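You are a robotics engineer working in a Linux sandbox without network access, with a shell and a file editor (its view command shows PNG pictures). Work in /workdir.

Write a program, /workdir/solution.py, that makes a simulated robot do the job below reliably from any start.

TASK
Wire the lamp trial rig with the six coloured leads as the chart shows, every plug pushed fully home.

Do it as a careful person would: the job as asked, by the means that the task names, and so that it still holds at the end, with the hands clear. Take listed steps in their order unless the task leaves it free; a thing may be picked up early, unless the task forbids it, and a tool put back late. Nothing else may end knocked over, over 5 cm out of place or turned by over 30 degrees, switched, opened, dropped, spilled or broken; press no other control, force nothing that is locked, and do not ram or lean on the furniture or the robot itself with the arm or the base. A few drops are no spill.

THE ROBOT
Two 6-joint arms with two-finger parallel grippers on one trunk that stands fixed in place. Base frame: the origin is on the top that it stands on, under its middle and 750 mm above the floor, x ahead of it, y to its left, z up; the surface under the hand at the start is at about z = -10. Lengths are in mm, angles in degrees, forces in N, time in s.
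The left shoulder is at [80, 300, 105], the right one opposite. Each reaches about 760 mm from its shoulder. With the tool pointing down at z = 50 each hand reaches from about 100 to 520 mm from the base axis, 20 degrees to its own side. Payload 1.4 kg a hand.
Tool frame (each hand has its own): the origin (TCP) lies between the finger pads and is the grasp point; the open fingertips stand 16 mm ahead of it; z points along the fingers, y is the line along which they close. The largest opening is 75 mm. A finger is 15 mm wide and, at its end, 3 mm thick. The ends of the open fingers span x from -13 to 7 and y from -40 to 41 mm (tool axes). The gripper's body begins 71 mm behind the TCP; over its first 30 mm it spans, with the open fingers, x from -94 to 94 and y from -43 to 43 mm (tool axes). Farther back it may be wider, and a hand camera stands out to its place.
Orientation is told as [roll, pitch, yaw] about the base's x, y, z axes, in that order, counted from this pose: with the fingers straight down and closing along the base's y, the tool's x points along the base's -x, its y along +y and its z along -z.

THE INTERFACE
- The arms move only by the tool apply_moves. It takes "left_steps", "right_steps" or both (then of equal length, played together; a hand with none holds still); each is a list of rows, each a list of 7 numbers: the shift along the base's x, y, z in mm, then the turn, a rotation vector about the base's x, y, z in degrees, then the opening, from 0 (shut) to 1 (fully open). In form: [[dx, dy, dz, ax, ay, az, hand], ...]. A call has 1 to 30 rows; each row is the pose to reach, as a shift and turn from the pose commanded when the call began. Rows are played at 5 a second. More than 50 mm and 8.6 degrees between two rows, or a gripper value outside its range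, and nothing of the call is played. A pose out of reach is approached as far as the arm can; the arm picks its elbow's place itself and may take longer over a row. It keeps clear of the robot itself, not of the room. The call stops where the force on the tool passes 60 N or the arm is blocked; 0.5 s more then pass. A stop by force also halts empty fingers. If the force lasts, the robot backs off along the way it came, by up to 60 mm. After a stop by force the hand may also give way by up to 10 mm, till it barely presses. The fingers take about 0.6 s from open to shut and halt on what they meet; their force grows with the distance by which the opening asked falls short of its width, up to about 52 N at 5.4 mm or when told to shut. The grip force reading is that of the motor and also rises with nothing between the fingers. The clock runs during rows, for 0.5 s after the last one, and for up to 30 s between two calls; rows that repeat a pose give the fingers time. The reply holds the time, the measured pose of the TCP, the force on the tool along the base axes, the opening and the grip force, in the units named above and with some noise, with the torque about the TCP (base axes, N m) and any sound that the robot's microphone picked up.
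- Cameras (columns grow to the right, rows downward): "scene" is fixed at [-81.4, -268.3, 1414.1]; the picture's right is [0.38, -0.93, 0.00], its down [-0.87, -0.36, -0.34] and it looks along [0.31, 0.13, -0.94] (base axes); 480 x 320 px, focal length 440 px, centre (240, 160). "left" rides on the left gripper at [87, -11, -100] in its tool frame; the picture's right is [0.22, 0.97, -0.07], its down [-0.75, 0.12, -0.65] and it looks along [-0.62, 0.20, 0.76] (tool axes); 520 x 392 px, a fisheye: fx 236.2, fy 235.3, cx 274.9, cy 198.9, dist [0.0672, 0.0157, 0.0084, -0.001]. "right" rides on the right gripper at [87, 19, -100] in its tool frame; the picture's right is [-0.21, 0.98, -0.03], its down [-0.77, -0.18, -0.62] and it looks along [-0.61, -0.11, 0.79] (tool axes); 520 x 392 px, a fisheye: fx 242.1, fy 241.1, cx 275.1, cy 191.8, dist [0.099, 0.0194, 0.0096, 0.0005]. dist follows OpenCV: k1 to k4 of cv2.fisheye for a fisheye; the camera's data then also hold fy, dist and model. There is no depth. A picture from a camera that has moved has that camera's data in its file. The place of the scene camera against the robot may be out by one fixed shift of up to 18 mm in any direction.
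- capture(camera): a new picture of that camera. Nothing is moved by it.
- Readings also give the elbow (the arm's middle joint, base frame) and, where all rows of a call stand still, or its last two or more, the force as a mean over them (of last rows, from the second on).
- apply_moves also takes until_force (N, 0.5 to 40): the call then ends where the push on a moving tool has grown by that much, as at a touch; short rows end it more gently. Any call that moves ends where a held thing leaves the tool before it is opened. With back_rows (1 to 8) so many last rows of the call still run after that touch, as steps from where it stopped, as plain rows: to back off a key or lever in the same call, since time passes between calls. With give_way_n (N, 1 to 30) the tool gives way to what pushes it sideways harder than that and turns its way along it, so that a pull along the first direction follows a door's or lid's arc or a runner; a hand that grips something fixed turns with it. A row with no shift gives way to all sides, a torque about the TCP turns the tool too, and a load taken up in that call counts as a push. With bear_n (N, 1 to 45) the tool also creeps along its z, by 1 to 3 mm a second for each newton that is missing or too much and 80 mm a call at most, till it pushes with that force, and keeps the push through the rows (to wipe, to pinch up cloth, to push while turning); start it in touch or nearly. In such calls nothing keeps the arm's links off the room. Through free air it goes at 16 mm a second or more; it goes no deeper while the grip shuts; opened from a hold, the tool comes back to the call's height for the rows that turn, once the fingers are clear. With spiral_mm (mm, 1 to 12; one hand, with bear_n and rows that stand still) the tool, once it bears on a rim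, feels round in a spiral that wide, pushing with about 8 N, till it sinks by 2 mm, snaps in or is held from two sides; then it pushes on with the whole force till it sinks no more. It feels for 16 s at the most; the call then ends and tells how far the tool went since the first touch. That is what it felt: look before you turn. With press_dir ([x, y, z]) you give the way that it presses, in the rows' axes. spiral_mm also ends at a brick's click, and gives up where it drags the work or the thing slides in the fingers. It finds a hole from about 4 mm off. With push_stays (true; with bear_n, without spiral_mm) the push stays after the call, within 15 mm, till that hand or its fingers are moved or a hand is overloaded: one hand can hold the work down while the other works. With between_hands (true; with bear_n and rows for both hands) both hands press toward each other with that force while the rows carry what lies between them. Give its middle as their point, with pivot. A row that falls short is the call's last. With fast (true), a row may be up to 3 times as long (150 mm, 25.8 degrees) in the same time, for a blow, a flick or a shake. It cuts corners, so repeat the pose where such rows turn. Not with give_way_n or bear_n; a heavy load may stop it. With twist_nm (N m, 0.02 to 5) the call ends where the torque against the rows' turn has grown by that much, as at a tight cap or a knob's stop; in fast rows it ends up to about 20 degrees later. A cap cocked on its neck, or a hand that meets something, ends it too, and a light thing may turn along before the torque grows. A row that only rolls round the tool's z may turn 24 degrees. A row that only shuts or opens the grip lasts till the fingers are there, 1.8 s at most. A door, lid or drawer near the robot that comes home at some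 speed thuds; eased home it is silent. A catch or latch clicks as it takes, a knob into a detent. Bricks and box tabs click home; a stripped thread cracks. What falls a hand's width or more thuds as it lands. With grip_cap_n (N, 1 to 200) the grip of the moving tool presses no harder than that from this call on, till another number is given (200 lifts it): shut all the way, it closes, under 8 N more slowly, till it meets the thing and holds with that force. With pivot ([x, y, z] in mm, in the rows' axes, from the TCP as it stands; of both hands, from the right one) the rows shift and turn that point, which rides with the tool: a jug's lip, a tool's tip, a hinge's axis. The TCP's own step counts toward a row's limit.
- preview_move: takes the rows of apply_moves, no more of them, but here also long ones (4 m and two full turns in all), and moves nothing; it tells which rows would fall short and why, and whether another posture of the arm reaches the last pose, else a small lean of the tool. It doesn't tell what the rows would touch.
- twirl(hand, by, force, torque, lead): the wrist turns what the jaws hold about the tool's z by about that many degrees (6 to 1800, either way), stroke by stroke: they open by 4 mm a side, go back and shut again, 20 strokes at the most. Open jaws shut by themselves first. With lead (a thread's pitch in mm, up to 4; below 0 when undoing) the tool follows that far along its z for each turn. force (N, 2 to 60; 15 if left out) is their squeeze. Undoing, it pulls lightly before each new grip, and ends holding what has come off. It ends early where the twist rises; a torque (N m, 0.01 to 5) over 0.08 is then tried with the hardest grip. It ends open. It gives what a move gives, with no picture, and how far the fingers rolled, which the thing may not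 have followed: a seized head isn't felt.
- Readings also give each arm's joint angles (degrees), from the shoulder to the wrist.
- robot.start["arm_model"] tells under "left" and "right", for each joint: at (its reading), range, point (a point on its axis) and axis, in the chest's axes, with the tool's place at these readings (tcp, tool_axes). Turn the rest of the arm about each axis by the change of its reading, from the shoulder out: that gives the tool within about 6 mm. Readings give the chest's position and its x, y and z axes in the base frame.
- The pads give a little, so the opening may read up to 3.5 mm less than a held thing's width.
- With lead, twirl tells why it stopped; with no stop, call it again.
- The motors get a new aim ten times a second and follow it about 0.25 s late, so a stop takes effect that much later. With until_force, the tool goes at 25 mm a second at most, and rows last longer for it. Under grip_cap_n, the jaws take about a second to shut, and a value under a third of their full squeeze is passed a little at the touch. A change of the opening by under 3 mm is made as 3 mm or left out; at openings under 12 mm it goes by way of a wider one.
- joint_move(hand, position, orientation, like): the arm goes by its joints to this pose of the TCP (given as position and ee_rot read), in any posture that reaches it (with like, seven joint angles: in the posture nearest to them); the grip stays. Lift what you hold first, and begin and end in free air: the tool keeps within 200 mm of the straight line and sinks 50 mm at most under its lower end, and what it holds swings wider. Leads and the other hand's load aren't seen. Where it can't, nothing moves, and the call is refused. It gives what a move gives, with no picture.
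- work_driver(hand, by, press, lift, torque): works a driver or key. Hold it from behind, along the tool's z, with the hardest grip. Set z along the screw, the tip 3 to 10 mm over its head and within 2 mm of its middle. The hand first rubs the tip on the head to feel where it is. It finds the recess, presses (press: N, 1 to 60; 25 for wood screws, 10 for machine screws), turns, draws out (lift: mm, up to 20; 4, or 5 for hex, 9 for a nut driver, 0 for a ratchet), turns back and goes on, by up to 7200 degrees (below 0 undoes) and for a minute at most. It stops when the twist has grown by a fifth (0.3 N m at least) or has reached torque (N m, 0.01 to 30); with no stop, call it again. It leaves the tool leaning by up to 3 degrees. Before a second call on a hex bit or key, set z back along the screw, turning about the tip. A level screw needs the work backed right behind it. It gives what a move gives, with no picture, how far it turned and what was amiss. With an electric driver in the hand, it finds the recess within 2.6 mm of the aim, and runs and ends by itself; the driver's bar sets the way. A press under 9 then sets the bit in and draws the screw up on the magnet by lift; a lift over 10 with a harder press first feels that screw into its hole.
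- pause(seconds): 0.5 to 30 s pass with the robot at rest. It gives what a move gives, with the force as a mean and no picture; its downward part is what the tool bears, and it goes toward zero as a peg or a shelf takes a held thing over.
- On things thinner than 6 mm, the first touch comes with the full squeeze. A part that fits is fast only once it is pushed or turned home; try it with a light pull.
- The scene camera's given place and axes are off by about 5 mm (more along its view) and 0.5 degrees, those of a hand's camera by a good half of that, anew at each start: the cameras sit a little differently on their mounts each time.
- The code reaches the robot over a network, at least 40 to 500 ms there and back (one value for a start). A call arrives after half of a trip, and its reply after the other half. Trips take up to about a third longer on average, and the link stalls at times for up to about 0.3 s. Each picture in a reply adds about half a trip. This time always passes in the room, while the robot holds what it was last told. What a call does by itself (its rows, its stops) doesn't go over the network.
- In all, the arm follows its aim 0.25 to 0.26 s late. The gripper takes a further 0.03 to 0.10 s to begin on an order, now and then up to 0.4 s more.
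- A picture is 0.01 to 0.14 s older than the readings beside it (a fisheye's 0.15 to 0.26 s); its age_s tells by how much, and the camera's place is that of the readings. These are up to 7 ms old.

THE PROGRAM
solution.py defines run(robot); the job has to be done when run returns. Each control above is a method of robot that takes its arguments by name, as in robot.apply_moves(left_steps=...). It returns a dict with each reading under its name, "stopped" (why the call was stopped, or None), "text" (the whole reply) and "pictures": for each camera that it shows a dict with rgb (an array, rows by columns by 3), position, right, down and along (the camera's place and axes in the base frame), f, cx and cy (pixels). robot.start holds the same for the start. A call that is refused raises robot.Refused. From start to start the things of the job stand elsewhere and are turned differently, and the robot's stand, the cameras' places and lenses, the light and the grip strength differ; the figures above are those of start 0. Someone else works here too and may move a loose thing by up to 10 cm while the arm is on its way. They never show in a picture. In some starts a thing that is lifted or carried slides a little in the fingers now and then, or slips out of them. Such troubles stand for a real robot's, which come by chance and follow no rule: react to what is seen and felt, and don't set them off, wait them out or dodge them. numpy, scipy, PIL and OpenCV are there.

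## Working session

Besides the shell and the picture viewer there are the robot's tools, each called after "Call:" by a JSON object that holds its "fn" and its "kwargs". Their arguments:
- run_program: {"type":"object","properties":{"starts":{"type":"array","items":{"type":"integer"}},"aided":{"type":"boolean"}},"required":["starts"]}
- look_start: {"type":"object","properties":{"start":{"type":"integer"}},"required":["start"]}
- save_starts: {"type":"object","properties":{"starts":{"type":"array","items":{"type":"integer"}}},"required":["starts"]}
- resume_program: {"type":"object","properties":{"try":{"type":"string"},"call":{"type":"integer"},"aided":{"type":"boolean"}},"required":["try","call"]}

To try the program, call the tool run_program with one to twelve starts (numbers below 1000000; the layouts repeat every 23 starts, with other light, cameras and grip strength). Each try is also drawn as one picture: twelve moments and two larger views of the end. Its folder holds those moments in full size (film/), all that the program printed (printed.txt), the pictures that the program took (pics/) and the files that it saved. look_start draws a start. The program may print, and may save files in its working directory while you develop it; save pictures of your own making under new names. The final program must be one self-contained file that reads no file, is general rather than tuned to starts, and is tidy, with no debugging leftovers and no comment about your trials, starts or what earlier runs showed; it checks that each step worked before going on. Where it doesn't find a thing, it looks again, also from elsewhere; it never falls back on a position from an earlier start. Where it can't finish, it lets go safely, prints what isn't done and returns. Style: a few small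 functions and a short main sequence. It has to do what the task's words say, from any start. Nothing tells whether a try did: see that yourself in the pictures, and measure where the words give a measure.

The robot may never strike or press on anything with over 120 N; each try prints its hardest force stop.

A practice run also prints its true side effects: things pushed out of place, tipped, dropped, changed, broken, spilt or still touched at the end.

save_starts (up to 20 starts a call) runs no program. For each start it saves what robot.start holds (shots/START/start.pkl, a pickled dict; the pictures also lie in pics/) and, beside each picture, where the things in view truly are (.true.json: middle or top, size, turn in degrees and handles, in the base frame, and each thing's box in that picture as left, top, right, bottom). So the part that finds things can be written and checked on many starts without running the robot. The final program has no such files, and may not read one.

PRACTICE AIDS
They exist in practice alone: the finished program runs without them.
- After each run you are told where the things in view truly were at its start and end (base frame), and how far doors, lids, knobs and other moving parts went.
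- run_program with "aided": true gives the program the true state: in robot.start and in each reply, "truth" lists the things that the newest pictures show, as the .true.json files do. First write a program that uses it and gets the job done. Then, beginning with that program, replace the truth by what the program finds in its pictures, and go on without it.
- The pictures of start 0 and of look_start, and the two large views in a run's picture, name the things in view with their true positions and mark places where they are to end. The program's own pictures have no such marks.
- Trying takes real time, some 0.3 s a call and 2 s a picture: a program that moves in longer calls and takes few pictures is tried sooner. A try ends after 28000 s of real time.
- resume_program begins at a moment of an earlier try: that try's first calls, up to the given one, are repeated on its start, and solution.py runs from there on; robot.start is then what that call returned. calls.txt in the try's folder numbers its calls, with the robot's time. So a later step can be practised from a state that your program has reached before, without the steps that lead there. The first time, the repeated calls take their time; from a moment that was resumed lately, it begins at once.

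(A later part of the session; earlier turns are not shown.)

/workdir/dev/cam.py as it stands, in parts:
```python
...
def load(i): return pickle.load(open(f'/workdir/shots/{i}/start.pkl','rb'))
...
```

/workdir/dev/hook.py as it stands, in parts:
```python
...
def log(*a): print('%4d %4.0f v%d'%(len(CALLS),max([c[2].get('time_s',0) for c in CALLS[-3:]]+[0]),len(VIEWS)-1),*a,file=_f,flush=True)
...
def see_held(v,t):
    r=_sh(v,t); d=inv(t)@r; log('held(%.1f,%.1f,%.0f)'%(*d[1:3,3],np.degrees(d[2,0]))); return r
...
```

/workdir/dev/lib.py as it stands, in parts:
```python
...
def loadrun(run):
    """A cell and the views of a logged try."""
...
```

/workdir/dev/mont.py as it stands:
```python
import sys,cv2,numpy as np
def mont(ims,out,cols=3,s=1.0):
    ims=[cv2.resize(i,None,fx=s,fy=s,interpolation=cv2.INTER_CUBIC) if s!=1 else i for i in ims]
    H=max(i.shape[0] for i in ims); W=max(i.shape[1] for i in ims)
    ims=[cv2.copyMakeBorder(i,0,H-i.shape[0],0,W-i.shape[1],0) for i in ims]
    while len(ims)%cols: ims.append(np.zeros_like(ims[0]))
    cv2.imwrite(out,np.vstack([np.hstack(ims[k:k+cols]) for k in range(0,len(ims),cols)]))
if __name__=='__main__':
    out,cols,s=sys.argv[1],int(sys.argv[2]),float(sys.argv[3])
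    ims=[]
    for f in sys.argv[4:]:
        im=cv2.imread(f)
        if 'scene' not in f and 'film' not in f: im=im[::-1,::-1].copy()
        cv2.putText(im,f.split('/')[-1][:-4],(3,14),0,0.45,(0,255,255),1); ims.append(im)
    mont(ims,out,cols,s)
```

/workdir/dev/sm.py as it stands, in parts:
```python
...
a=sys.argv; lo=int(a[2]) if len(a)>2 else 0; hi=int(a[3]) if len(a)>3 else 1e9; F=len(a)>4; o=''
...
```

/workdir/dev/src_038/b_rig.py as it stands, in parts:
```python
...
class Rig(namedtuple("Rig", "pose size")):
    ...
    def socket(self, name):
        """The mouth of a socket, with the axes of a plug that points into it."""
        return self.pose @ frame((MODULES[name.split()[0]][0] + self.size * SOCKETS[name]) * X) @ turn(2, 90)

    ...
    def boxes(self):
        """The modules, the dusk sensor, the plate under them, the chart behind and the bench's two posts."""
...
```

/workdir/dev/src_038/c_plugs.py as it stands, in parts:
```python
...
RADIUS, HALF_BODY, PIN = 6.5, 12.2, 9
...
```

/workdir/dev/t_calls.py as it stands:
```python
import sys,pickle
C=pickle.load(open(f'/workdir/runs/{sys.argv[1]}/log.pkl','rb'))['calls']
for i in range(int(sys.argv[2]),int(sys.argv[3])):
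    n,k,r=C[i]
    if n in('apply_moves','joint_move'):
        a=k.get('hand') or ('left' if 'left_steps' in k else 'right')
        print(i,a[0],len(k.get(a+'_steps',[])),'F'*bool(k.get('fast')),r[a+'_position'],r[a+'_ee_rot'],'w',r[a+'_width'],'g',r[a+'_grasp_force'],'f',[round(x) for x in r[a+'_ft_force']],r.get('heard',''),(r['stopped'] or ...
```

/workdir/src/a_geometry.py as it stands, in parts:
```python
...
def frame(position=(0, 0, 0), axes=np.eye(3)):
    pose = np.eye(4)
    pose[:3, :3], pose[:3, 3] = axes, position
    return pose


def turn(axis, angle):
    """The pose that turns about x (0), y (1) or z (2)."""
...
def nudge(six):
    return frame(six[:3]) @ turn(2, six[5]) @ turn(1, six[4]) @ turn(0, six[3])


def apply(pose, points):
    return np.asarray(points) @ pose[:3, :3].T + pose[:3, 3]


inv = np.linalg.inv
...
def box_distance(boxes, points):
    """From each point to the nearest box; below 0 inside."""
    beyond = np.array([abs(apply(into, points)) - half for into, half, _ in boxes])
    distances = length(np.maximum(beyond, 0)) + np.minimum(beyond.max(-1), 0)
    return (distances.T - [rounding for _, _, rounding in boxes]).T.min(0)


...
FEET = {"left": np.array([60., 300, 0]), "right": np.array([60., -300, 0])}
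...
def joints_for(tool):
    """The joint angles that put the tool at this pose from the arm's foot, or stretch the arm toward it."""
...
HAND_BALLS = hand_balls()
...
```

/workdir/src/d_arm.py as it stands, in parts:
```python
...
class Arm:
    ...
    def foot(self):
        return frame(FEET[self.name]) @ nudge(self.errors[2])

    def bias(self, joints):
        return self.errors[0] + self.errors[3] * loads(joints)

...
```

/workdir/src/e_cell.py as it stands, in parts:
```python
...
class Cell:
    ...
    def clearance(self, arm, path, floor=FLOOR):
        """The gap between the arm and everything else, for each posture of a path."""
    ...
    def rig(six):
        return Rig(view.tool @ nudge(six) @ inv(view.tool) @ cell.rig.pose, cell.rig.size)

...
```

Call:
{"fn": "run_program", "kwargs": {"starts": [5000,5001,5002,5003,5004,5005,5006,5007,5008,5009,5010,5011]}}

```text
start 5000: the program ran to its end; ended at 1256 s after 844 calls; force stops 0; side effects: none; picture: runs/040_start5000/film.png
truly, at the start (base frame, mm): brown rig lead middle [348.0, 62.0, -7.0]; brown lead plug middle [343.0, 203.0, -3.0], turned -157.0 degrees; brown lead plug middle [351.0, -81.0, -3.0], turned 6.0 degrees; black rig lead middle [131.0, -6.0, -7.0]; black lead plug middle [121.0, 130.0, -3.0], turned -136.0 degrees; black lead plug middle [59.0, -139.0, -3.0], turned -38.0 degrees; purple rig lead middle [240.0, 74.0, -7.0]; purple lead plug middle [268.0, 215.0, -3.0], turned 157.0 degrees; purple lead plug middle [240.0, -71.0, -3.0], turned -5.0 degrees; red rig lead middle [136.0, -316.0, -7.0]; red lead plug middle [121.0, -120.0, -3.0], turned 16.0 degrees; red lead plug middle [54.0, -493.0, -3.0], turned 134.0 degrees; yellow rig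 lead middle [351.0, -438.0, -7.0]; yellow lead plug middle [343.0, -285.0, -3.0], turned 26.0 degrees; yellow lead plug middle [337.0, -593.0, -3.0], turned 2.0 degrees; white rig lead middle [269.0, -459.0, -7.0]
truly, at the end (base frame, mm): brown rig lead middle [311.0, 135.0, 19.0]; brown lead plug middle [389.0, 182.0, 32.0], turned -97.0 degrees; brown lead plug middle [387.0, 91.0, 32.0], turned 98.0 degrees; black rig lead middle [310.0, -28.0, 19.0]; black lead plug middle [386.0, 52.0, 32.0], turned 77.0 degrees; black lead plug middle [383.0, -108.0, 32.0], turned -95.0 degrees; purple rig lead middle [310.0, -91.0, 18.0]; purple lead plug middle [385.0, -26.0, 32.0], turned 86.0 degrees; purple lead plug middle [382.0, -148.0, 32.0], turned -98.0 degrees; red rig lead middle [299.0, -335.0, 16.0]; red lead plug middle [382.0, -193.0, 32.0], turned -91.0 degrees; red lead plug middle [376.0, -475.0, 32.0], turned -98.0 degrees; yellow rig lead middle [305.0, -310.0, 13.0]; yellow lead plug middle [381.0, -233.0, 32.0], turned -88.0 degrees; yellow lead plug middle [378.0, -383.0, 32.0], turned 113.0 degrees; white rig lead middle [303.0, -416.0, 16.0]
black lead: the plug slipped in the fingers
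black lead: the plug slipped in the fingers
black lead: the plug slipped in the fingers
black lead: the black plug was not gripped
black lead: the plug slipped in the fingers
All twelve plugs are home.

start 5001: the program ran to its end; ended at 851 s after 531 calls; force stops 0; side effects: none; picture: runs/040_start5001/film.png
truly, at the start (base frame, mm): brown rig lead middle [390.0, 126.0, -6.0]; brown lead plug middle [350.0, 255.0, -3.0], turned -150.0 degrees; brown lead plug middle [372.0, -13.0, -3.0], turned -3.0 degrees; black rig lead middle [122.0, 97.0, -6.0]; black lead plug middle [192.0, 221.0, -3.0], turned -44.0 degrees; black lead plug middle [170.0, -19.0, -3.0], turned -125.0 degrees; purple rig lead middle [317.0, 89.0, -6.0]; purple lead plug middle [317.0, 229.0, -3.0], turned -168.0 degrees; purple lead plug middle [262.0, -42.0, -3.0], turned -35.0 degrees; red rig lead middle [195.0, -341.0, -6.0]; red lead plug middle [207.0, -170.0, -3.0], turned -132.0 degrees; red lead plug middle [76.0, -502.0, -3.0], turned -40.0 degrees; yellow rig lead middle [364.0, -317.0, -6.0]; yellow lead plug middle [316.0, -176.0, -3.0], turned -151.0 degrees; yellow lead plug middle [320.0, -444.0, -3.0], turned -61.0 degrees; white rig lead middle [234.0, -373.0, -6.0]
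truly, at the end (base frame, mm): brown rig lead middle [361.0, 140.0, 26.0]; brown lead plug middle [443.0, 191.0, 32.0], turned -94.0 degrees; brown lead plug middle [434.0, 101.0, 32.0], turned 88.0 degrees; black rig lead middle [347.0, -15.0, 24.0]; black lead plug middle [430.0, 62.0, 32.0], turned -94.0 degrees; black lead plug middle [416.0, -98.0, 33.0], turned -93.0 degrees; purple rig lead middle [343.0, -74.0, 21.0]; purple lead plug middle [423.0, -16.0, 32.0], turned 83.0 degrees; purple lead plug middle [412.0, -137.0, 32.0], turned -99.0 degrees; red rig lead middle [317.0, -315.0, 16.0]; red lead plug middle [408.0, -182.0, 33.0], turned -97.0 degrees; red lead plug middle [383.0, -463.0, 32.0], turned 104.0 degrees; yellow rig lead middle [324.0, -294.0, 14.0]; yellow lead plug middle [404.0, -221.0, 32.0], turned -93.0 degrees; yellow lead plug middle [392.0, -371.0, 32.0], turned -97.0 degrees; white rig lead middle [314.0, -398.0, 16.0]
All twelve plugs are home.

start 5002: the program ran to its end; ended at 770 s after 506 calls; force stops 0; side effects: none; picture: runs/040_start5002/film.png
truly, at the start (base frame, mm): brown rig lead middle [293.0, 54.0, 2.0]; brown lead plug middle [367.0, 179.0, 6.0], turned -33.0 degrees; brown lead plug middle [287.0, -76.0, 6.0], turned 42.0 degrees; black rig lead middle [139.0, 46.0, 2.0]; black lead plug middle [204.0, 174.0, 6.0], turned -61.0 degrees; black lead plug middle [144.0, -107.0, 6.0], turned -171.0 degrees; purple rig lead middle [243.0, 131.0, 2.0]; purple lead plug middle [261.0, 276.0, 6.0], turned 165.0 degrees; purple lead plug middle [236.0, -14.0, 6.0], turned -10.0 degrees; red rig lead middle [207.0, -378.0, 2.0]; red lead plug middle [190.0, -207.0, 6.0], turned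 35.0 degrees; red lead plug middle [202.0, -566.0, 6.0], turned -159.0 degrees; yellow rig lead middle [353.0, -452.0, 2.0]; yellow lead plug middle [335.0, -300.0, 6.0], turned -173.0 degrees; yellow lead plug middle [332.0, -607.0, 6.0], turned 1.0 degrees; white rig lead middle [265.0, -363.0, 2.0]
truly, at the end (base frame, mm): brown rig lead middle [297.0, 149.0, 29.0]; brown lead plug middle [373.0, 199.0, 43.0], turned -88.0 degrees; brown lead plug middle [378.0, 109.0, 42.0], turned 102.0 degrees; black rig lead middle [309.0, -20.0, 34.0]; black lead plug middle [380.0, 68.0, 42.0], turned -85.0 degrees; black lead plug middle [389.0, -87.0, 43.0], turned -72.0 degrees; purple rig lead middle [315.0, -81.0, 30.0]; purple lead plug middle [385.0, -9.0, 42.0], turned 91.0 degrees; purple lead plug middle [392.0, -128.0, 42.0], turned -98.0 degrees; red rig lead middle [323.0, -325.0, 29.0]; red lead plug middle [395.0, -176.0, 43.0], turned -87.0 degrees; red lead plug middle [411.0, -457.0, 42.0], turned -96.0 degrees; yellow rig lead middle [326.0, -302.0, 26.0]; yellow lead plug middle [397.0, -217.0, 42.0], turned -84.0 degrees; yellow lead plug middle [406.0, -365.0, 42.0], turned -91.0 degrees; white rig lead middle [331.0, -408.0, 27.0]
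All twelve plugs are home.

start 5003: the program ran to its end; ended at 821 s after 531 calls; force stops 0; side effects: none; picture: runs/040_start5003/film.png
truly, at the start (base frame, mm): brown rig lead middle [283.0, 256.0, -1.0]; brown lead plug middle [292.0, 398.0, 2.0], turned -14.0 degrees; brown lead plug middle [348.0, 140.0, 2.0], turned -125.0 degrees; black rig lead middle [150.0, 60.0, -1.0]; black lead plug middle [160.0, 208.0, 2.0], turned 0.0 degrees; black lead plug middle [90.0, -80.0, 2.0], turned 130.0 degrees; purple rig lead middle [194.0, 213.0, -1.0]; purple lead plug middle [164.0, 350.0, 2.0], turned 168.0 degrees; purple lead plug middle [237.0, 73.0, 2.0], turned -162.0 degrees; red rig lead middle [238.0, -172.0, -1.0]; red lead plug middle [340.0, -13.0, 2.0], turned -56.0 degrees; red lead plug middle [248.0, -364.0, 2.0], turned -163.0 degrees; yellow rig lead middle [300.0, -197.0, -1.0]; yellow lead plug middle [346.0, -61.0, 2.0], turned -48.0 degrees; yellow lead plug middle [357.0, -321.0, 2.0], turned -125.0 degrees; white rig lead middle [236.0, -231.0, -2.0]
truly, at the end (base frame, mm): brown rig lead middle [314.0, 298.0, 29.0]; brown lead plug middle [389.0, 353.0, 39.0], turned -67.0 degrees; brown lead plug middle [397.0, 264.0, 39.0], turned -87.0 degrees; black rig lead middle [333.0, 134.0, 29.0]; black lead plug middle [401.0, 222.0, 39.0], turned -81.0 degrees; black lead plug middle [415.0, 69.0, 39.0], turned -166.0 degrees; purple rig lead middle [339.0, 72.0, 28.0]; purple lead plug middle [408.0, 146.0, 39.0], turned -82.0 degrees; purple lead plug middle [419.0, 27.0, 39.0], turned -102.0 degrees; red rig lead middle [356.0, -168.0, 20.0]; red lead plug middle [423.0, -21.0, 39.0], turned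 -83.0 degrees; red lead plug middle [449.0, -301.0, 39.0], turned -86.0 degrees; yellow rig lead middle [358.0, -150.0, 25.0]; yellow lead plug middle [427.0, -62.0, 39.0], turned -79.0 degrees; yellow lead plug middle [440.0, -210.0, 40.0], turned -84.0 degrees; white rig lead middle [365.0, -256.0, 26.0]
All twelve plugs are home.

start 5004: the program ran to its end; ended at 1074 s after 693 calls; force stops 0; side effects: none; picture: runs/040_start5004/film.png
truly, at the start (base frame, mm): brown rig lead middle [302.0, 9.0, -5.0]; brown lead plug middle [288.0, 149.0, -2.0], turned -156.0 degrees; brown lead plug middle [268.0, -131.0, -2.0], turned -21.0 degrees; black rig lead middle [67.0, -36.0, -6.0]; black lead plug middle [87.0, 116.0, -2.0], turned 154.0 degrees; black lead plug middle [95.0, -184.0, -2.0], turned 18.0 degrees; purple rig lead middle [200.0, 81.0, -6.0]; purple lead plug middle [218.0, 222.0, -2.0], turned -23.0 degrees; purple lead plug middle [172.0, -57.0, -2.0], turned -32.0 degrees; red rig lead middle [184.0, -328.0, -6.0]; red lead plug middle [212.0, -124.0, -2.0], turned -8.0 degrees; red lead plug middle [153.0, -531.0, -2.0], turned 171.0 degrees; yellow rig lead middle [244.0, -440.0, -4.0]; yellow lead plug middle [311.0, -319.0, -2.0], turned 129.0 degrees; yellow lead plug middle [263.0, -573.0, -2.0], turned -2.0 degrees; white rig lead middle [226.0, -415.0, -6.0]
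truly, at the end (base frame, mm): brown rig lead middle [328.0, 124.0, 23.0]; brown lead plug middle [409.0, 166.0, 34.0], turned -91.0 degrees; brown lead plug middle [402.0, 76.0, 34.0], turned 88.0 degrees; black rig lead middle [318.0, -42.0, 21.0]; black lead plug middle [399.0, 36.0, 33.0], turned 52.0 degrees; black lead plug middle [387.0, -122.0, 34.0], turned -98.0 degrees; purple rig lead middle [316.0, -96.0, 20.0]; purple lead plug middle [394.0, -41.0, 34.0], turned -86.0 degrees; purple lead plug middle [385.0, -162.0, 33.0], turned -98.0 degrees; red rig lead middle [291.0, -343.0, 16.0]; red lead plug middle [382.0, -208.0, 33.0], turned -89.0 degrees; red lead plug middle [362.0, -489.0, 34.0], turned -96.0 degrees; yellow rig lead middle [301.0, -328.0, 17.0]; yellow lead plug middle [379.0, -248.0, 33.0], turned 81.0 degrees; yellow lead plug middle [369.0, -397.0, 34.0], turned -148.0 degrees; white rig lead middle [292.0, -428.0, 18.0]
All twelve plugs are home.

start 5005: the program ran to its end; ended at 976 s after 760 calls; force stops 0; side effects: none; picture: runs/040_start5005/film.png
truly, at the start (base frame, mm): brown rig lead middle [355.0, 181.0, -7.0]; brown lead plug middle [277.0, 253.0, -3.0], turned -85.0 degrees; brown lead plug middle [342.0, 49.0, -3.0], turned -31.0 degrees; black rig lead middle [250.0, 67.0, -7.0]; black lead plug middle [162.0, 196.0, -3.0], turned 39.0 degrees; black lead plug middle [338.0, -62.0, -3.0], turned -157.0 degrees; purple rig lead middle [271.0, 133.0, -7.0]; purple lead plug middle [228.0, 273.0, -3.0], turned -167.0 degrees; purple lead plug middle [329.0, 0.0, -3.0], turned 30.0 degrees; red rig lead middle [182.0, -323.0, -6.0]; red lead plug middle [256.0, -146.0, -3.0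], turned 149.0 degrees; red lead plug middle [199.0, -515.0, -3.0], turned 159.0 degrees; yellow rig lead middle [375.0, -306.0, -7.0]; yellow lead plug middle [315.0, -178.0, -3.0], turned -139.0 degrees; yellow lead plug middle [326.0, -437.0, -3.0], turned -50.0 degrees; white rig lead middle [216.0, -208.0, -7.0]
truly, at the end (base frame, mm): brown rig lead middle [328.0, 190.0, 15.0]; brown lead plug middle [402.0, 240.0, 33.0], turned 84.0 degrees; brown lead plug middle [403.0, 151.0, 33.0], turned -90.0 degrees; black rig lead middle [328.0, 25.0, 24.0]; black lead plug middle [403.0, 110.0, 33.0], turned -81.0 degrees; black lead plug middle [406.0, -48.0, 33.0], turned 101.0 degrees; purple rig lead middle [330.0, -35.0, 21.0]; purple lead plug middle [404.0, 32.0, 33.0], turned -40.0 degrees; red rig lead middle [333.0, -279.0, 10.0]; yellow rig lead middle [337.0, -265.0, 21.0]; white rig lead middle [344.0, -355.0, 13.0]; white lead plug middle [412.0, -508.0, 33.0], turned 91.0 degrees
red lead: the red plug is not where it was seen
All twelve plugs are home.

start 5006: the program ran to its end; ended at 1084 s after 837 calls; force stops 0; side effects: none; picture: runs/040_start5006/film.png
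truly, at the start (base frame, mm): brown rig lead middle [318.0, 128.0, -3.0]; brown lead plug middle [328.0, 273.0, 1.0], turned -175.0 degrees; brown lead plug middle [309.0, -17.0, 1.0], turned -2.0 degrees; black rig lead middle [132.0, 110.0, -3.0]; black lead plug middle [129.0, 267.0, 1.0], turned 9.0 degrees; black lead plug middle [138.0, -45.0, 1.0], turned -165.0 degrees; purple rig lead middle [261.0, 183.0, -3.0]; purple lead plug middle [276.0, 327.0, 1.0], turned 162.0 degrees; purple lead plug middle [277.0, 38.0, 1.0], turned 7.0 degrees; red rig lead middle [247.0, -411.0, -3.0]; red lead plug middle [205.0, -213.0, 1.0], turned 7.0 degrees; red lead plug middle [326.0, -595.0, 1.0], turned -158.0 degrees; yellow rig lead middle [385.0, -301.0, -3.0]; yellow lead plug middle [367.0, -146.0, 1.0], turned -172.0 degrees; yellow lead plug middle [385.0, -454.0, 1.0], turned -20.0 degrees; white rig lead middle [291.0, -281.0, -3.0]
truly, at the end (base frame, mm): brown rig lead middle [325.0, 229.0, 25.0]; brown lead plug middle [401.0, 282.0, 37.0], turned -82.0 degrees; brown lead plug middle [405.0, 193.0, 37.0], turned 94.0 degrees; black rig lead middle [343.0, 53.0, 30.0]; black lead plug middle [406.0, 151.0, 37.0], turned -86.0 degrees; black lead plug middle [413.0, -4.0, 37.0], turned -123.0 degrees; purple rig lead middle [338.0, 6.0, 26.0]; purple lead plug middle [410.0, 74.0, 37.0], turned -77.0 degrees; purple lead plug middle [415.0, -45.0, 37.0], turned -91.0 degrees; red rig lead middle [345.0, -235.0, 20.0]; red lead plug middle [418.0, -93.0, 37.0], turned -87.0 degrees; red lead plug middle [431.0, -375.0, 37.0], turned -89.0 degrees; yellow rig lead middle [349.0, -219.0, 18.0]; yellow lead plug middle [420.0, -134.0, 37.0], turned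 87.0 degrees; yellow lead plug middle [426.0, -283.0, 37.0], turned -91.0 degrees; white rig lead middle [351.0, -324.0, 19.0]
All twelve plugs are home.

start 5007: the program ran to its end; ended at 985 s after 531 calls; force stops 0; side effects: none; picture: runs/040_start5007/film.png
truly, at the start (base frame, mm): brown rig lead middle [327.0, 192.0, 1.0]; brown lead plug middle [269.0, 323.0, 5.0], turned -159.0 degrees; brown lead plug middle [348.0, 50.0, 5.0], turned 2.0 degrees; black rig lead middle [249.0, 111.0, 3.0]; black lead plug middle [163.0, 241.0, 5.0], turned 35.0 degrees; black lead plug middle [330.0, -22.0, 5.0], turned -149.0 degrees; purple rig lead middle [219.0, 140.0, 3.0]; purple lead plug middle [217.0, 276.0, 5.0], turned 17.0 degrees; purple lead plug middle [173.0, 7.0, 5.0], turned 164.0 degrees; red rig lead middle [171.0, -227.0, 1.0]; red lead plug middle [46.0, -72.0, 5.0], turned 54.0 degrees; red lead plug middle [259.0, -411.0, 5.0], turned -151.0 degrees; yellow rig lead middle [285.0, -248.0, 3.0]; yellow lead plug middle [329.0, -109.0, 5.0], turned -32.0 degrees; yellow lead plug middle [342.0, -364.0, 5.0], turned -114.0 degrees; white rig lead middle [296.0, -311.0, 1.0]
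truly, at the end (base frame, mm): brown rig lead middle [302.0, 265.0, 33.0]; brown lead plug middle [376.0, 320.0, 41.0], turned -101.0 degrees; brown lead plug middle [383.0, 230.0, 40.0], turned 91.0 degrees; black rig lead middle [317.0, 101.0, 28.0]; black lead plug middle [386.0, 191.0, 40.0], turned -85.0 degrees; black lead plug middle [398.0, 31.0, 40.0], turned -96.0 degrees; purple rig lead middle [322.0, 40.0, 30.0]; purple lead plug middle [391.0, 112.0, 40.0], turned -84.0 degrees; purple lead plug middle [401.0, -9.0, 40.0], turned -86.0 degrees; red rig lead middle [336.0, -202.0, 23.0]; red lead plug middle [404.0, -54.0, 40.0], turned -80.0 degrees; red lead plug middle [425.0, -335.0, 40.0], turned -84.0 degrees; yellow rig lead middle [337.0, -178.0, 28.0]; yellow lead plug middle [407.0, -93.0, 40.0], turned -84.0 degrees; yellow lead plug middle [418.0, -244.0, 41.0], turned -85.0 degrees; white rig lead middle [346.0, -285.0, 26.0]
All twelve plugs are home.

start 5008: the program ran to its end; ended at 806 s after 564 calls; force stops 0; side effects: none; picture: runs/040_start5008/film.png
truly, at the start (base frame, mm): brown rig lead middle [373.0, 208.0, -6.0]; brown lead plug middle [408.0, 349.0, -3.0], turned 172.0 degrees; brown lead plug middle [344.0, 65.0, -3.0], turned -10.0 degrees; black rig lead middle [203.0, 190.0, -7.0]; black lead plug middle [211.0, 326.0, -3.0], turned -159.0 degrees; black lead plug middle [100.0, 86.0, -3.0], turned -59.0 degrees; purple rig lead middle [194.0, 210.0, -4.0]; purple lead plug middle [287.0, 300.0, -2.0], turned 139.0 degrees; purple lead plug middle [197.0, 85.0, -2.0], turned 19.0 degrees; red rig lead middle [212.0, -325.0, -7.0]; red lead plug middle [217.0, -132.0, -3.0],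 turned 22.0 degrees; red lead plug middle [284.0, -478.0, -3.0], turned -108.0 degrees; yellow rig lead middle [387.0, -207.0, -6.0]; yellow lead plug middle [384.0, -57.0, -3.0], turned -3.0 degrees; yellow lead plug middle [378.0, -360.0, -3.0], turned 170.0 degrees; white rig lead middle [204.0, -216.0, -7.0]
truly, at the end (base frame, mm): brown rig lead middle [371.0, 302.0, 20.0]; brown lead plug middle [452.0, 343.0, 33.0], turned 81.0 degrees; brown lead plug middle [445.0, 254.0, 33.0], turned -98.0 degrees; black rig lead middle [358.0, 136.0, 23.0]; black lead plug middle [441.0, 213.0, 33.0], turned -92.0 degrees; black lead plug middle [428.0, 56.0, 33.0], turned 104.0 degrees; purple rig lead middle [357.0, 73.0, 22.0]; purple lead plug middle [436.0, 136.0, 33.0], turned -93.0 degrees; purple lead plug middle [426.0, 16.0, 33.0], turned -97.0 degrees; red rig lead middle [334.0, -164.0, 13.0]; red lead plug middle [423.0, -31.0, 33.0], turned -89.0 degrees; red lead plug middle [401.0, -312.0, 33.0], turned -98.0 degrees; yellow rig lead middle [340.0, -145.0, 19.0]; yellow lead plug middle [420.0, -71.0, 33.0], turned -90.0 degrees; yellow lead plug middle [408.0, -220.0, 33.0], turned -96.0 degrees; white rig lead middle [335.0, -245.0, 23.0]
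All twelve plugs are home.

start 5009: the program ran to its end; ended at 1502 s after 1091 calls; force stops 0; side effects: none; picture: runs/040_start5009/film.png
truly, at the start (base frame, mm): brown rig lead middle [300.0, 246.0, -5.0]; brown lead plug middle [305.0, 388.0, -2.0], turned 165.0 degrees; brown lead plug middle [322.0, 106.0, -2.0], turned 17.0 degrees; black rig lead middle [260.0, 318.0, -5.0]; black lead plug middle [165.0, 440.0, -2.0], turned 46.0 degrees; black lead plug middle [342.0, 186.0, -1.0], turned -133.0 degrees; purple rig lead middle [171.0, 217.0, -6.0]; purple lead plug middle [270.0, 118.0, -2.0], turned 56.0 degrees; red rig lead middle [211.0, -229.0, -5.0]; red lead plug middle [216.0, -26.0, -2.0], turned 7.0 degrees; red lead plug middle [247.0, -420.0, -2.0], turned -142.0 degrees; yellow rig lead middle [395.0, -189.0, -6.0]; yellow lead plug middle [370.0, -35.0, -2.0], turned 20.0 degrees; yellow lead plug middle [420.0, -344.0, -2.0], turned 25.0 degrees; white rig lead middle [193.0, -168.0, -6.0]; white lead plug middle [136.0, 29.0, -2.0], turned 6.0 degrees
truly, at the end (base frame, mm): brown rig lead middle [299.0, 333.0, 27.0]; brown lead plug middle [359.0, 409.0, 34.0], turned 93.0 degrees; brown lead plug middle [367.0, 319.0, 34.0], turned -121.0 degrees; black rig lead middle [311.0, 204.0, 20.0]; black lead plug middle [372.0, 280.0, 34.0], turned 96.0 degrees; black lead plug middle [390.0, 123.0, 34.0], turned 96.0 degrees; purple rig lead middle [317.0, 129.0, 25.0]; purple lead plug middle [381.0, 203.0, 34.0], turned -84.0 degrees; purple lead plug middle [394.0, 83.0, 34.0], turned 100.0 degrees; red rig lead middle [337.0, -114.0, 16.0]; red lead plug middle [400.0, 37.0, 34.0], turned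 -80.0 degrees; red lead plug middle [431.0, -244.0, 34.0], turned -87.0 degrees; yellow rig lead middle [337.0, -90.0, 19.0]; yellow lead plug middle [404.0, -4.0, 34.0], turned 30.0 degrees; yellow lead plug middle [421.0, -152.0, 34.0], turned -85.0 degrees; white rig lead middle [350.0, -202.0, 21.0]
black lead: the black plug is not where it was seen
black lead: the lead was not gripped
black lead: the black plug is not where it was seen
black lead: the lead was not gripped
All twelve plugs are home.

start 5010: the program ran to its end; ended at 1092 s after 728 calls; force stops 0; side effects: none; picture: runs/040_start5010/film.png
truly, at the start (base frame, mm): brown rig lead middle [304.0, 14.0, 2.0]; brown lead plug middle [297.0, 159.0, 5.0], turned 174.0 degrees; brown lead plug middle [344.0, -124.0, 5.0], turned 27.0 degrees; black rig lead middle [115.0, 3.0, 2.0]; black lead plug middle [91.0, 157.0, 5.0], turned 14.0 degrees; black lead plug middle [138.0, -151.0, 5.0], turned 179.0 degrees; purple rig lead middle [220.0, 34.0, 2.0]; purple lead plug middle [207.0, 178.0, 5.0], turned -179.0 degrees; purple lead plug middle [231.0, -102.0, 5.0], turned -21.0 degrees; red rig lead middle [251.0, -491.0, 3.0]; red lead plug middle [279.0, -291.0, 6.0], turned -3.0 degrees; red lead plug middle [301.0, -671.0, 6.0], turned -121.0 degrees; yellow rig lead middle [301.0, -433.0, 2.0]; yellow lead plug middle [314.0, -280.0, 5.0], turned -16.0 degrees; yellow lead plug middle [330.0, -583.0, 5.0], turned -156.0 degrees; white rig lead middle [238.0, -395.0, 2.0]
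truly, at the end (base frame, mm): brown rig lead middle [310.0, 129.0, 30.0]; brown lead plug middle [384.0, 184.0, 40.0], turned -80.0 degrees; black rig lead middle [324.0, -35.0, 30.0]; black lead plug middle [405.0, -106.0, 40.0], turned -87.0 degrees; purple rig lead middle [330.0, -92.0, 27.0]; purple lead plug middle [399.0, -24.0, 40.0], turned 90.0 degrees; purple lead plug middle [408.0, -145.0, 41.0], turned -85.0 degrees; red rig lead middle [350.0, -345.0, 23.0]; red lead plug middle [411.0, -190.0, 41.0], turned -86.0 degrees; red lead plug middle [434.0, -472.0, 40.0], turned -86.0 degrees; yellow rig lead middle [346.0, -315.0, 23.0]; yellow lead plug middle [414.0, -229.0, 40.0], turned 57.0 degrees; white rig lead middle [357.0, -418.0, 26.0]; white lead plug middle [417.0, -269.0, 40.0], turned 87.0 degrees; white lead plug middle [441.0, -563.0, 40.0], turned -87.0 degrees
All twelve plugs are home.

start 5011: the program ran to its end; ended at 2736 s after 1758 calls; force stops 0; side effects: none; picture: runs/040_start5011/film.png
truly, at the start (base frame, mm): brown rig lead middle [230.0, -95.0, -2.0]; brown lead plug middle [194.0, 40.0, 2.0], turned 13.0 degrees; brown lead plug middle [323.0, -153.0, 2.0], turned 114.0 degrees; black rig lead middle [138.0, -236.0, -2.0]; black lead plug middle [102.0, -84.0, 2.0], turned 17.0 degrees; black lead plug middle [173.0, -388.0, 2.0], turned -176.0 degrees; purple rig lead middle [196.0, -66.0, 0.0]; purple lead plug middle [98.0, 29.0, 2.0], turned -119.0 degrees; purple lead plug middle [218.0, -199.0, 2.0], turned -29.0 degrees; red rig lead middle [380.0, -358.0, -2.0]; red lead plug middle [211.0, -263.0, 2.0], turned 61.0 degrees; red lead plug middle [470.0, -525.0, 2.0],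 turned -178.0 degrees; yellow rig lead middle [564.0, -355.0, -2.0]; yellow lead plug middle [451.0, -256.0, 2.0], turned -126.0 degrees; yellow lead plug middle [626.0, -493.0, 2.0], turned 10.0 degrees; white rig lead middle [514.0, -426.0, -2.0]
truly, at the end (base frame, mm): brown rig lead middle [175.0, -3.0, 6.0]; brown lead plug middle [196.0, 21.0, 21.0], turned 15.0 degrees; brown lead plug middle [239.0, 67.0, 37.0], turned -145.0 degrees; black rig lead middle [271.0, -72.0, 22.0]; black lead plug middle [267.0, 39.0, 38.0], turned -20.0 degrees; black lead plug middle [377.0, -74.0, 38.0], turned -49.0 degrees; purple rig lead middle [311.0, -109.0, 22.0]; purple lead plug middle [321.0, -17.0, 38.0], turned 142.0 degrees; purple lead plug middle [405.0, -103.0, 39.0], turned -38.0 degrees; red rig lead middle [482.0, -297.0, 26.0]; red lead plug middle [437.0, -137.0, 38.0], turned -48.0 degrees; red lead plug middle [635.0, -338.0, 38.0], turned 136.0 degrees; yellow rig lead middle [468.0, -275.0, 22.0]; yellow lead plug middle [466.0, -165.0, 38.0], turned -38.0 degrees; yellow lead plug middle [571.0, -272.0, 38.0], turned -47.0 degrees; white rig lead middle [542.0, -351.0, 27.0]
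brown lead: no brown plug can be found and reached
brown lead: no brown plug can be found and reached
brown lead: no brown plug can be found and reached
brown lead: no brown plug can be found and reached
brown lead: no brown plug can be found and reached
white lead: the white plug is not where it was seen
brown lead: no brown plug can be found and reached
brown lead: no brown plug can be found and reached
brown lead: no brown plug can be found and reached
brown lead: no brown plug can be found and reached
brown lead: no brown plug can be found and reached
brown lead: the left arm stopped: out of reach
brown lead: no brown plug can be found and reached
brown lead: the left arm stopped: out of reach
brown lead: no brown plug can be found and reached
brown lead: the left arm stopped: out of reach
brown lead: no brown plug can be found and reached
brown lead: no brown plug can be found and reached
brown lead: no brown plug can be found and reached
brown lead: the plug didn't go into SUPPLY OUT
brown lead: the plug didn't go into SUPPLY OUT
brown lead: the brown plug is not where it was seen
brown lead: the brown plug is not where it was seen
brown lead: the brown plug is not where it was seen
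Not done: no plug is home in SUPPLY OUT.
```

```bash
cd /workdir; rm -rf dev/src_040; cp -r src dev/src_040; python3 dev/sm.py 040_start5011 | grep bro | sed 's/read_chart {.*}//; s/ held([^)]*)//2g; s/no brown plug can be found and reached/NONE/' | cut -c1-170; python3 dev/sm.py 040_start5000 | grep bla | sed 's/read_chart {.*}//' | cut -c1-190
cat > /tmp/a.py <<'E'
import cv2
im=cv2.imread('runs/040_start5011/film.png'); cv2.imwrite('v/a.png',cv2.resize(im[600:,20:620],None,fx=1.6,fy=1.6))
E
python3 /tmp/a.py
```

```text
 plain [1.1 1.1 1.2] [13 14 0] 
257 v41 bro (315,-146|22) 1.00 r(t36) SURGE IN h42:.94 w12.4ttpppp IN
283 v45 bro.~.. !NONE
304 v48 bro... !NONE
320 v51 bro... !NONE
336 v54 bro... !NONE
352 v57 bro... !NONE
816 v122 bro.~.. drag(124,54|75) r(t20) (164,-23|75) lay
855 v125 bro... !NONE
877 v128 bro... !NONE
894 v131 bro.~.. !NONE
911 v134 bro.~.. !NONE
929 v137 bro... !NONE check_sockets
963 v144 bro. move(185,91|31) 0.98 l(t35)F (193,18|29) h146:.99 <OOR> !left arm stopped: out of reach
981 v146 bro.x6 !NONE
1015 v152 bro... move(186,91|31) 0.92 l(t35)F (183,17|38) h156:.98 <OOR> !left arm stopped: out of reach
1044 v156 bro.x6 !NONE
1078 v162 bro... move(185,91|33) 0.94 l(t35)F (171,26|51) h166:.98 <OOR> !left arm stopped: out of reach check_sockets
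1127 v170 bro.~.. !NONE
1150 v173 bro... !NONE
1172 v176 bro... !NONE
1194 v179 bro... move(182,92|42) 0.96 l(t35)F (197,8|49) h183:.99 w12.6 lay
1236 v183 bro. (194,0|21) 0.86 l(t-0)F SUPPLY OUT h185:.86 w12.2t held(-0.2,5.8,-0)ttpppp|tttpppp|ttpppp|tttpppp|tttpppp|tttpppp|ttpppp|ttpppp|ttpppp|ttpppp|ttpppp|tttppp
1422 v208 bro. (183,10|21) 0.84 l(t-0)F SUPPLY OUT h210:.84 w11.8t held(-1.5,-2.3,-10)ttpppp|tttpppp|ttttpppp|tttpppp|tttpppp|ttpppp|tttpppp|ttttpppp|ttpppp|tttpppp|tttpp
1628 v233 bro... (188,36|20) 0.87 l(t10)F SUPPLY OUT !brown plug is not where it was seen
1655 v237 bro... move(189,37|20) 0.86 l(t-0)F (187,20|16) !brown plug is not where it was seen
1692 v241 bro.x5 move(189,36|19) 0.86 l(t-0)F (205,4|68) !brown plug is not where it was seen check_sockets end ['SUPPLY OUT'] real 3623
 plain [1.2 1.6 1.8] [ 0 11 16] 
528 v83 bla (132,128|135) 0.85 r(t36) SURGE OUT h84:.87 w12.1tttppp IN
554 v87 bla. (117,-64|-141) 0.81 l(t36) DRIVER IN^ h89:.87 w12.1tt !plug slipped in fingers lay
587 v92 bla. (116,-63|-142) 0.91 l(t36) DRIVER IN h94:.89 w12.1tt held(0.2,0.3,4) !plug slipped in fingers lay
616 v97 bla. (116,-62|-141) 0.90 l(t40) DRIVER IN h99:.87 w12.0tt !plug slipped in fingers lay
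646 v102 bla. move(117,-62|-139) 0.91 l(t0) (163,-86|-103) h104:.88 !black plug was not gripped lay
692 v104 bla... drag(172,-18|45) l(t0) (220,39|45)^ lay
757 v107 bla. (99,-2|-150) 0.84 l(t36) DRIVER IN^ h109:.86 w12.1tt !plug slipped in fingers <OOR>
793 v112 bla. (97,-7|-153) 0.88 l(t36) DRIVER IN h114:.80 w12.0tttttpppp IN check_sockets end [] real 1878
```

View /workdir/v/a.png

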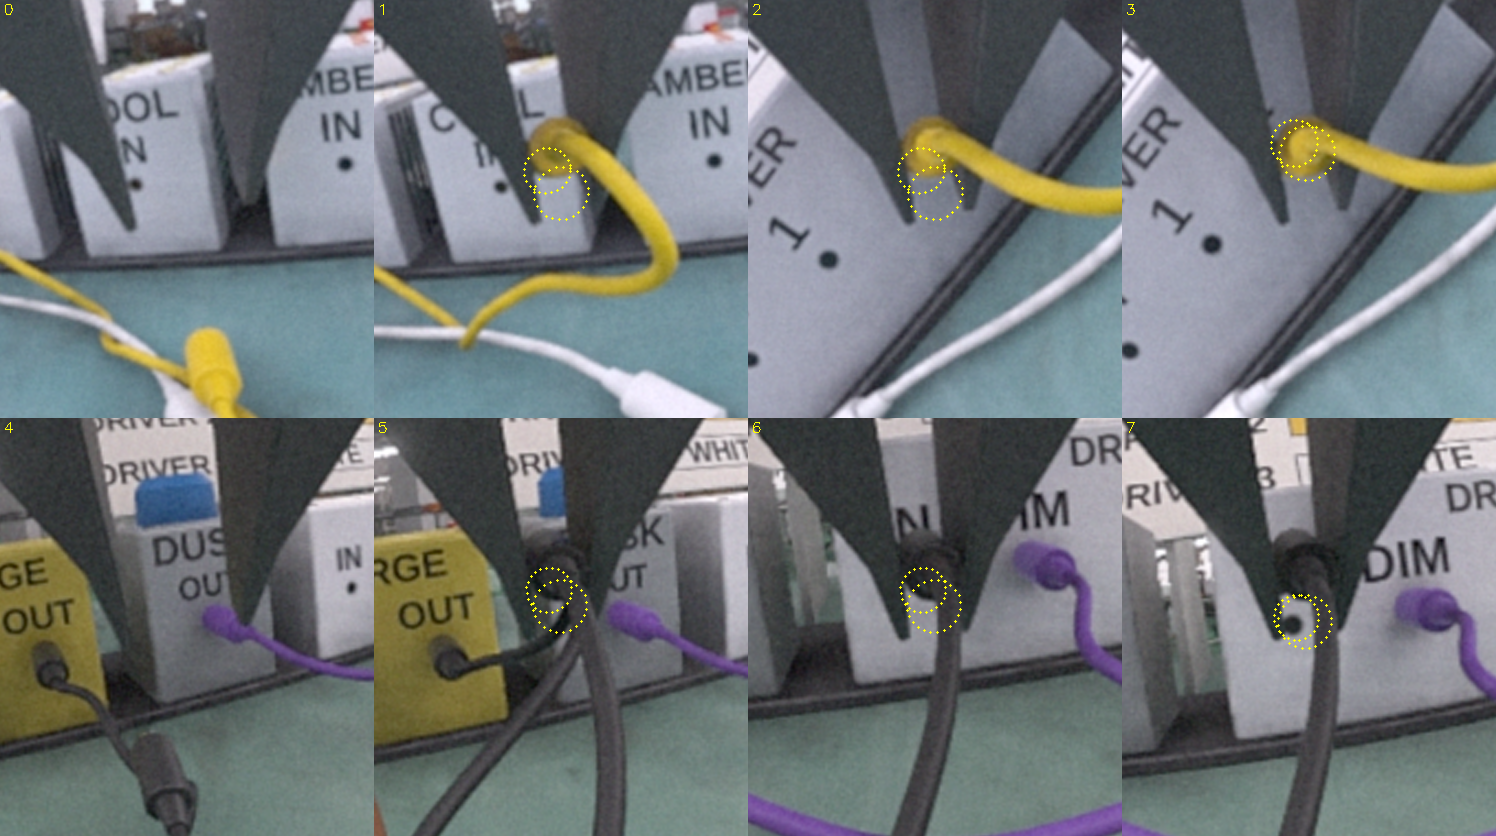

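```bash
cd /workdir && grep -h "out of reach" runs/0{37,38,39,40}_*/dev.txt | grep EXTRA | grep -o "(row [0-9]*: [^;]*; short by [0-9.]* mm and [0-9.]*" | sed 's/(1 is at the shoulder)//' | cut -c1-100; echo; grep "EXTRA" runs/040_start5011/dev.txt | grep reach | cut -c1-16,75-200; awk '$1>=570 && $1<=587' runs/040_start5000/dev.txt | cut -c1-120; python3 dev/t_calls.py 040_start5000 570 585 | cut -c1-120
cat > /tmp/a.py <<'E'
exec(open('dev/lib.py').read())
c,V,C=loadrun('040_start5000'); c.filled=set(V[92].filled); arm=c.arms[0]; m=c.rig.socket('DRIVER IN')
for i in (92,97,102):
    tip=see_held(V[i-2:i+1],V[i].tip); arm.tip=V[i].tip
    for s in (0,4,-4,8,-8):
        t=tip@turn(1,s); j=joints_for(inv(arm.foot())@m@inv(t)); j=j-arm.bias(j)
        at=apply(m@frame(PIN*X)@inv(t),HAND_BALLS[:,:3])
        print(i,s,j.round(1),c.clearance(arm,[j],20).round(),round(min(box_distance(c.rig.boxes(),at)-HAND_BALLS[:,3]),1))
E
python3 /tmp/a.py
```

```text
(row 4: joint 4 at its end ; short by 12.0 mm and 1.0
(row 1: the arm can't take that pose from this posture; short by 0.0 mm and 4.0
(row 4: the arm would meet the robot's body; short by 3.0 mm and 0.0
(row 7: joint 4 at its end ; short by 9.0 mm and 3.0
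(row 4: the arm would meet the robot's body; short by 5.0 mm and 1.0
(row 15: the arm would meet the robot's body; short by 9.0 mm and 4.0
(row 15: the arm would meet the robot's body; short by 14.0 mm and 5.0
(row 9: joint 4 at its end ; short by 12.0 mm and 1.0
(row 3: the arm would meet the robot's body; short by 3.0 mm and 0.0
(row 16: the arm would meet the robot's body; short by 7.0 mm and 3.0
(row 1: joint 4 at its end ; short by 29.0 mm and 7.0
(row 1: joint 4 at its end ; short by 11.0 mm and 2.0
(row 1: joint 4 at its end ; short by 10.0 mm and 2.0
(row 1: the arm would meet the robot's body; short by 29.0 mm and 3.0
(row 23: the arm would meet the robot's body; short by 28.0 mm and 2.0
(row 8: joint 4 at its end ; short by 18.0 mm and 2.0
(row 3: the arm would meet the robot's body; short by 4.0 mm and 0.0
(row 3: the arm would meet the robot's body; short by 5.0 mm and 0.0
(row 3: the arm would meet the robot's body; short by 4.0 mm and 0.0

 810 1132 v121 Em can': 'row 8 (row 8: joint 4 at its end (1 is at the shoulder); short by 18.0 mm and 2.0 degrees)'} None
 981 1341 v146 Em can': "row 3 (row 3: the arm would meet the robot's body; short by 4.0 mm and 0.0 degrees)"} None
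1044 1415 v156 Em can': "row 3 (row 3: the arm would meet the robot's body; short by 5.0 mm and 0.0 degrees)"} None
1107 1494 v166 Em can': "row 3 (row 3: the arm would meet the robot's body; short by 4.0 mm and 0.0 degrees)"} None
 571  890 v89 hover  black(120,-62,2|-140) 0.87
 575  897 v89 take 12.1 [-5.8  0.  12. ]
 579  904 v91     F 0 tip [-50.1  -8.8  23.9]
 580  907 v91     F 1.5 tip [-20.4  -6.3  -5.9]
 581  911 v91     F 1.5 tip [-8.6 -3.9 -2.3]
 582  911 v92 held(0.5,-0.4,1)
 582  911 v92 TROUBLE the plug slipped in the fingers
 587  922 v92 lay  None
 587  922 v92 let_go  None
 587  922 v92 let_go  None
 587  922 v92 == step [black 1]
571 l 4  [116.4, -45.9, 15.2] [-5.6, -35.3, -133.7] w 26.5 g 0.0 f [0, 0, 1]  
572 l 6  [113.4, -51.4, 7.3] [-5.8, -37.8, -133.5] w 26.3 g 0.0 f [1, 1, 10]  
573 l 3  [114.9, -52.6, 7.1] [-5.0, -37.9, -134.1] w 12.1 g 51.2 f [0, 1, 8]  
574 l 5  [115.3, -50.3, 66.0] [-4.9, -36.7, -134.2] w 12.1 g 50.7 f [0, 0, -2]  
577 l 25  [340.7, -102.7, 62.4] [2.8, -29.9, -2.0] w 12.1 g 50.9 f [-1, 4, -1]  
579 l 13  [370.2, -100.3, 32.0] [2.6, -31.2, -0.3] w 12.1 g 51.4 f [-2, 3, 0]  
580 l 12  [381.6, -98.6, 35.3] [2.2, -31.5, -0.1] w 12.1 g 51.5 f [-2, 4, -1]  
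583 l 24  [106.0, -59.3, 59.5] [-5.4, -35.3, -131.2] w 12.0 g 51.1 f [1, -2, 0]  
584 l 5  [105.9, -57.6, 7.5] [-6.0, -35.9, -131.4] w 12.0 g 51.0 f [1, 3, 7]  
92 0 [-55.3  45.9  62.2  52.2  26.5 -48.8] [-7.] -11.5
92 4 [-56.4  43.5  68.   46.4  29.9 -48.4] [-6.] -9.8
92 -4 [-54.1  48.9  55.6  58.3  23.1 -49. ] [-7.] -13.3
92 8 [-57.5  41.5  73.3  40.5  33.4 -47.8] [-6.] -9.3
92 -8 [-53.   52.5  47.8  64.8  19.7 -49. ] [-7.] -15.0
97 0 [-54.5  48.   57.5  57.   23.6 -49.1] [-7.] -10.9
97 4 [-55.6  45.2  63.8  51.1  27.  -48.9] [-7.] -9.2
97 -4 [-53.4  51.5  50.   63.4  20.2 -49.1] [-7.] -12.6
97 8 [-56.7  42.9  69.4  45.3  30.4 -48.5] [-7.] -7.6
97 -8 [-52.3  56.   40.7  70.6  16.8 -49. ] [-7.] -14.3
102 0 [-56.6  42.9  68.6  46.6  29.9 -48.8] [-7.] -6.0
102 4 [-57.8  41.   73.9  40.8  33.4 -48.2] [-6.] -5.3
102 -4 [-55.5  45.3  62.9  52.4  26.4 -49.1] [-7.] -7.8
102 8 [-58.9  39.4  78.7  35.   36.9 -47.4] [-6.] -5.4
102 -8 [-54.4  48.2  56.3  58.4  23.  -49.3] [-7.] -9.6
```

```bash
cd /workdir && cat > dev/t_aim.py <<'E'
exec(open('dev/lib.py').read())
def track(run):
    D=pickle.load(open(f'runs/{run}/log.pkl','rb')); P=lambda r,a:frame(-FEET[a])@nudge([*r[a+'_position'],*r[a+'_ee_rot']])@turn(1,180)
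    aim={a:P(D['start'],a) for a in FEET}; known={a:False for a in FEET}
    for i,(n,k,r) in enumerate(D['calls']):
        if n=='joint_move': a=k['hand']; aim[a]=frame(-FEET[a])@nudge([*k['position'],*k['orientation']])@turn(1,180); known[a]=True; rest=True
        elif n=='apply_moves':
            a='left' if 'left_steps' in k else 'right'; R=np.array(k[a+'_steps']); row=R[-1]
            aim[a]=frame(aim[a][:3,3]+row[:3],Rotation.from_rotvec(row[3:6],degrees=True).as_matrix()@aim[a][:3,:3])
            rest=len(R)>3 and np.allclose(R[-3],row)
            if r['stopped'] or 'out of reach' in r['text']: aim[a]=P(r,a); known[a]=False; n='STOP'
        else: continue
        yield i,n,a,rest,known[a],joints_for(aim[a]),joints_for(P(r,a)),aim[a][:3,3]-P(r,a)[:3,3],k,r
if __name__=='__main__' and len(sys.argv)>2:
    np.set_printoptions(precision=1)
    for i,n,a,rest,kn,ja,j,d,k,r in track(sys.argv[1]):
        if a==sys.argv[2] and int(sys.argv[3])<=i<=int(sys.argv[4]): print(i,n[:5],'R' if rest else ' ',ja.round(),(ja-j).round(1),d.round())
E
python3 dev/t_aim.py 040_start5000 left 480 585
```

```text
483 apply   [-79.  37.  64.  63.  -1.  -8.] [ 1.2 -1.2  1.9 -2.2 -1.9  3.3] [ 7. -0.  1.]
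484 apply R [-78.  44.  58.  62.  -2.  -4.] [ 1.7 -1.6  3.2 -2.5 -1.9  2.5] [10.  3. -2.]
486 apply   [-79.  42.  68.  51.  -2.  -3.] [ 1.5 -2.7  4.  -3.  -1.8  2.5] [9. 4. 4.]
487 apply R [-79.  43.  71.  48.  -2.  -3.] [ 1.4 -2.1  3.9 -2.8 -1.8  2.3] [ 8.  6. -1.]
488 apply   [-79.  43.  71.  48.  -2.  -3.] [ 1.4 -2.   3.8 -2.6 -1.7  2.3] [ 8.  6. -1.]
489 apply   [-78.  42.  56.  64.  -2.  -3.] [ 1.5 -3.   3.6 -1.6 -1.7  2.2] [8. 7. 8.]
491 apply   [-67.  38.  65.  60.  -9.  17.] [ 1.3 -3.3  3.4 -2.2 -2.6  3.2] [ 5.  4. 10.]
492 apply   [-67.  42.  76.  48.  -9.  17.] [ 1.4 -0.4  3.5 -2.5 -2.1  2.5] [  4.   8. -12.]
493 apply   [-67.  42.  76.  48.  -9.  17.] [ 1.3 -0.4  3.4 -1.7 -1.7  2.1] [  3.  11. -12.]
494 apply   [-68.  40.  60.  63.  -8.  16.] [ 1.  -2.3  0.1  0.9 -0.8  1.2] [ 5.  5. 17.]
497 apply R [-64.  25.  71.  65. -13.  22.] [ 1.6 -1.4  0.3  1.4 -2.1  2.7] [4. 9. 8.]
504 apply   [75.  7. 91. 77. -0. -2.] [-0.9  1.5 -2.5 -0.4 -1.4  0.4] [11. 10.  3.]
505 apply   [80. 11. 87. 76. -1.  1.] [-0.8  1.2 -2.6 -0.1 -1.3  0.6] [ 9. 10.  5.]
568 apply   [-10. -10. 123.  68. -31.  85.] [ 4.   3.9 -4.3  2.8 -2.8  5.6] [16.  4.  8.]
569 apply R [-68.  13. 105.  52. -37.  67.] [ 3.   0.2 -1.4  3.1 -3.3  4.7] [10.  3.  7.]
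571 apply   [-67.  16. 115.  40. -37.  67.] [ 3.5  0.2  0.6  2.3 -3.2  6.1] [10. 10. -1.]
572 apply R [-67.  17. 117.  37. -37.  67.] [ 3.1  0.7  1.1  2.4 -0.9  6.4] [13. 16. -9.]
573 apply   [-67.  17. 117.  37. -37.  67.] [ 3.   0.8  1.   2.9 -1.1  6.1] [12. 17. -9.]
574 apply   [-67.  10. 106.  53. -37.  67.] [ 3.5 -1.2 -1.6  5.2 -2.3  6.3] [14. 10. 14.]
577 apply   [-59.  41.  64.  58.  28. -54.] [ 1.4 -2.3  4.6 -4.2  1.6  1.8] [14. 11. -1.]
579 apply R [-56.  45.  65.  52.  27. -50.] [ 1.5 -1.7  4.  -4.8 -0.6  4.1] [11.  7. -3.]
580 apply R [-54.  45.  64.  52.  26. -48.] [ 1.7 -2.1  4.3 -4.4 -0.9  4.3] [11. 10. -2.]
583 apply   [-71.  11. 108.  46. -37.  62.] [ 2.5 -1.7  0.5  2.2 -4.3  6.6] [ 4.  6. 10.]
584 apply   [-70.  17. 117.  33. -37.  61.] [ 2.7  0.5  1.7 -0.2 -3.2  5.5] [ 8.  8. -7.]
585 apply   [-70.  17. 117.  33. -37.  61.] [ 2.6  0.7  1.6 -0.9 -2.4  5.6] [10.  5. -8.]
```

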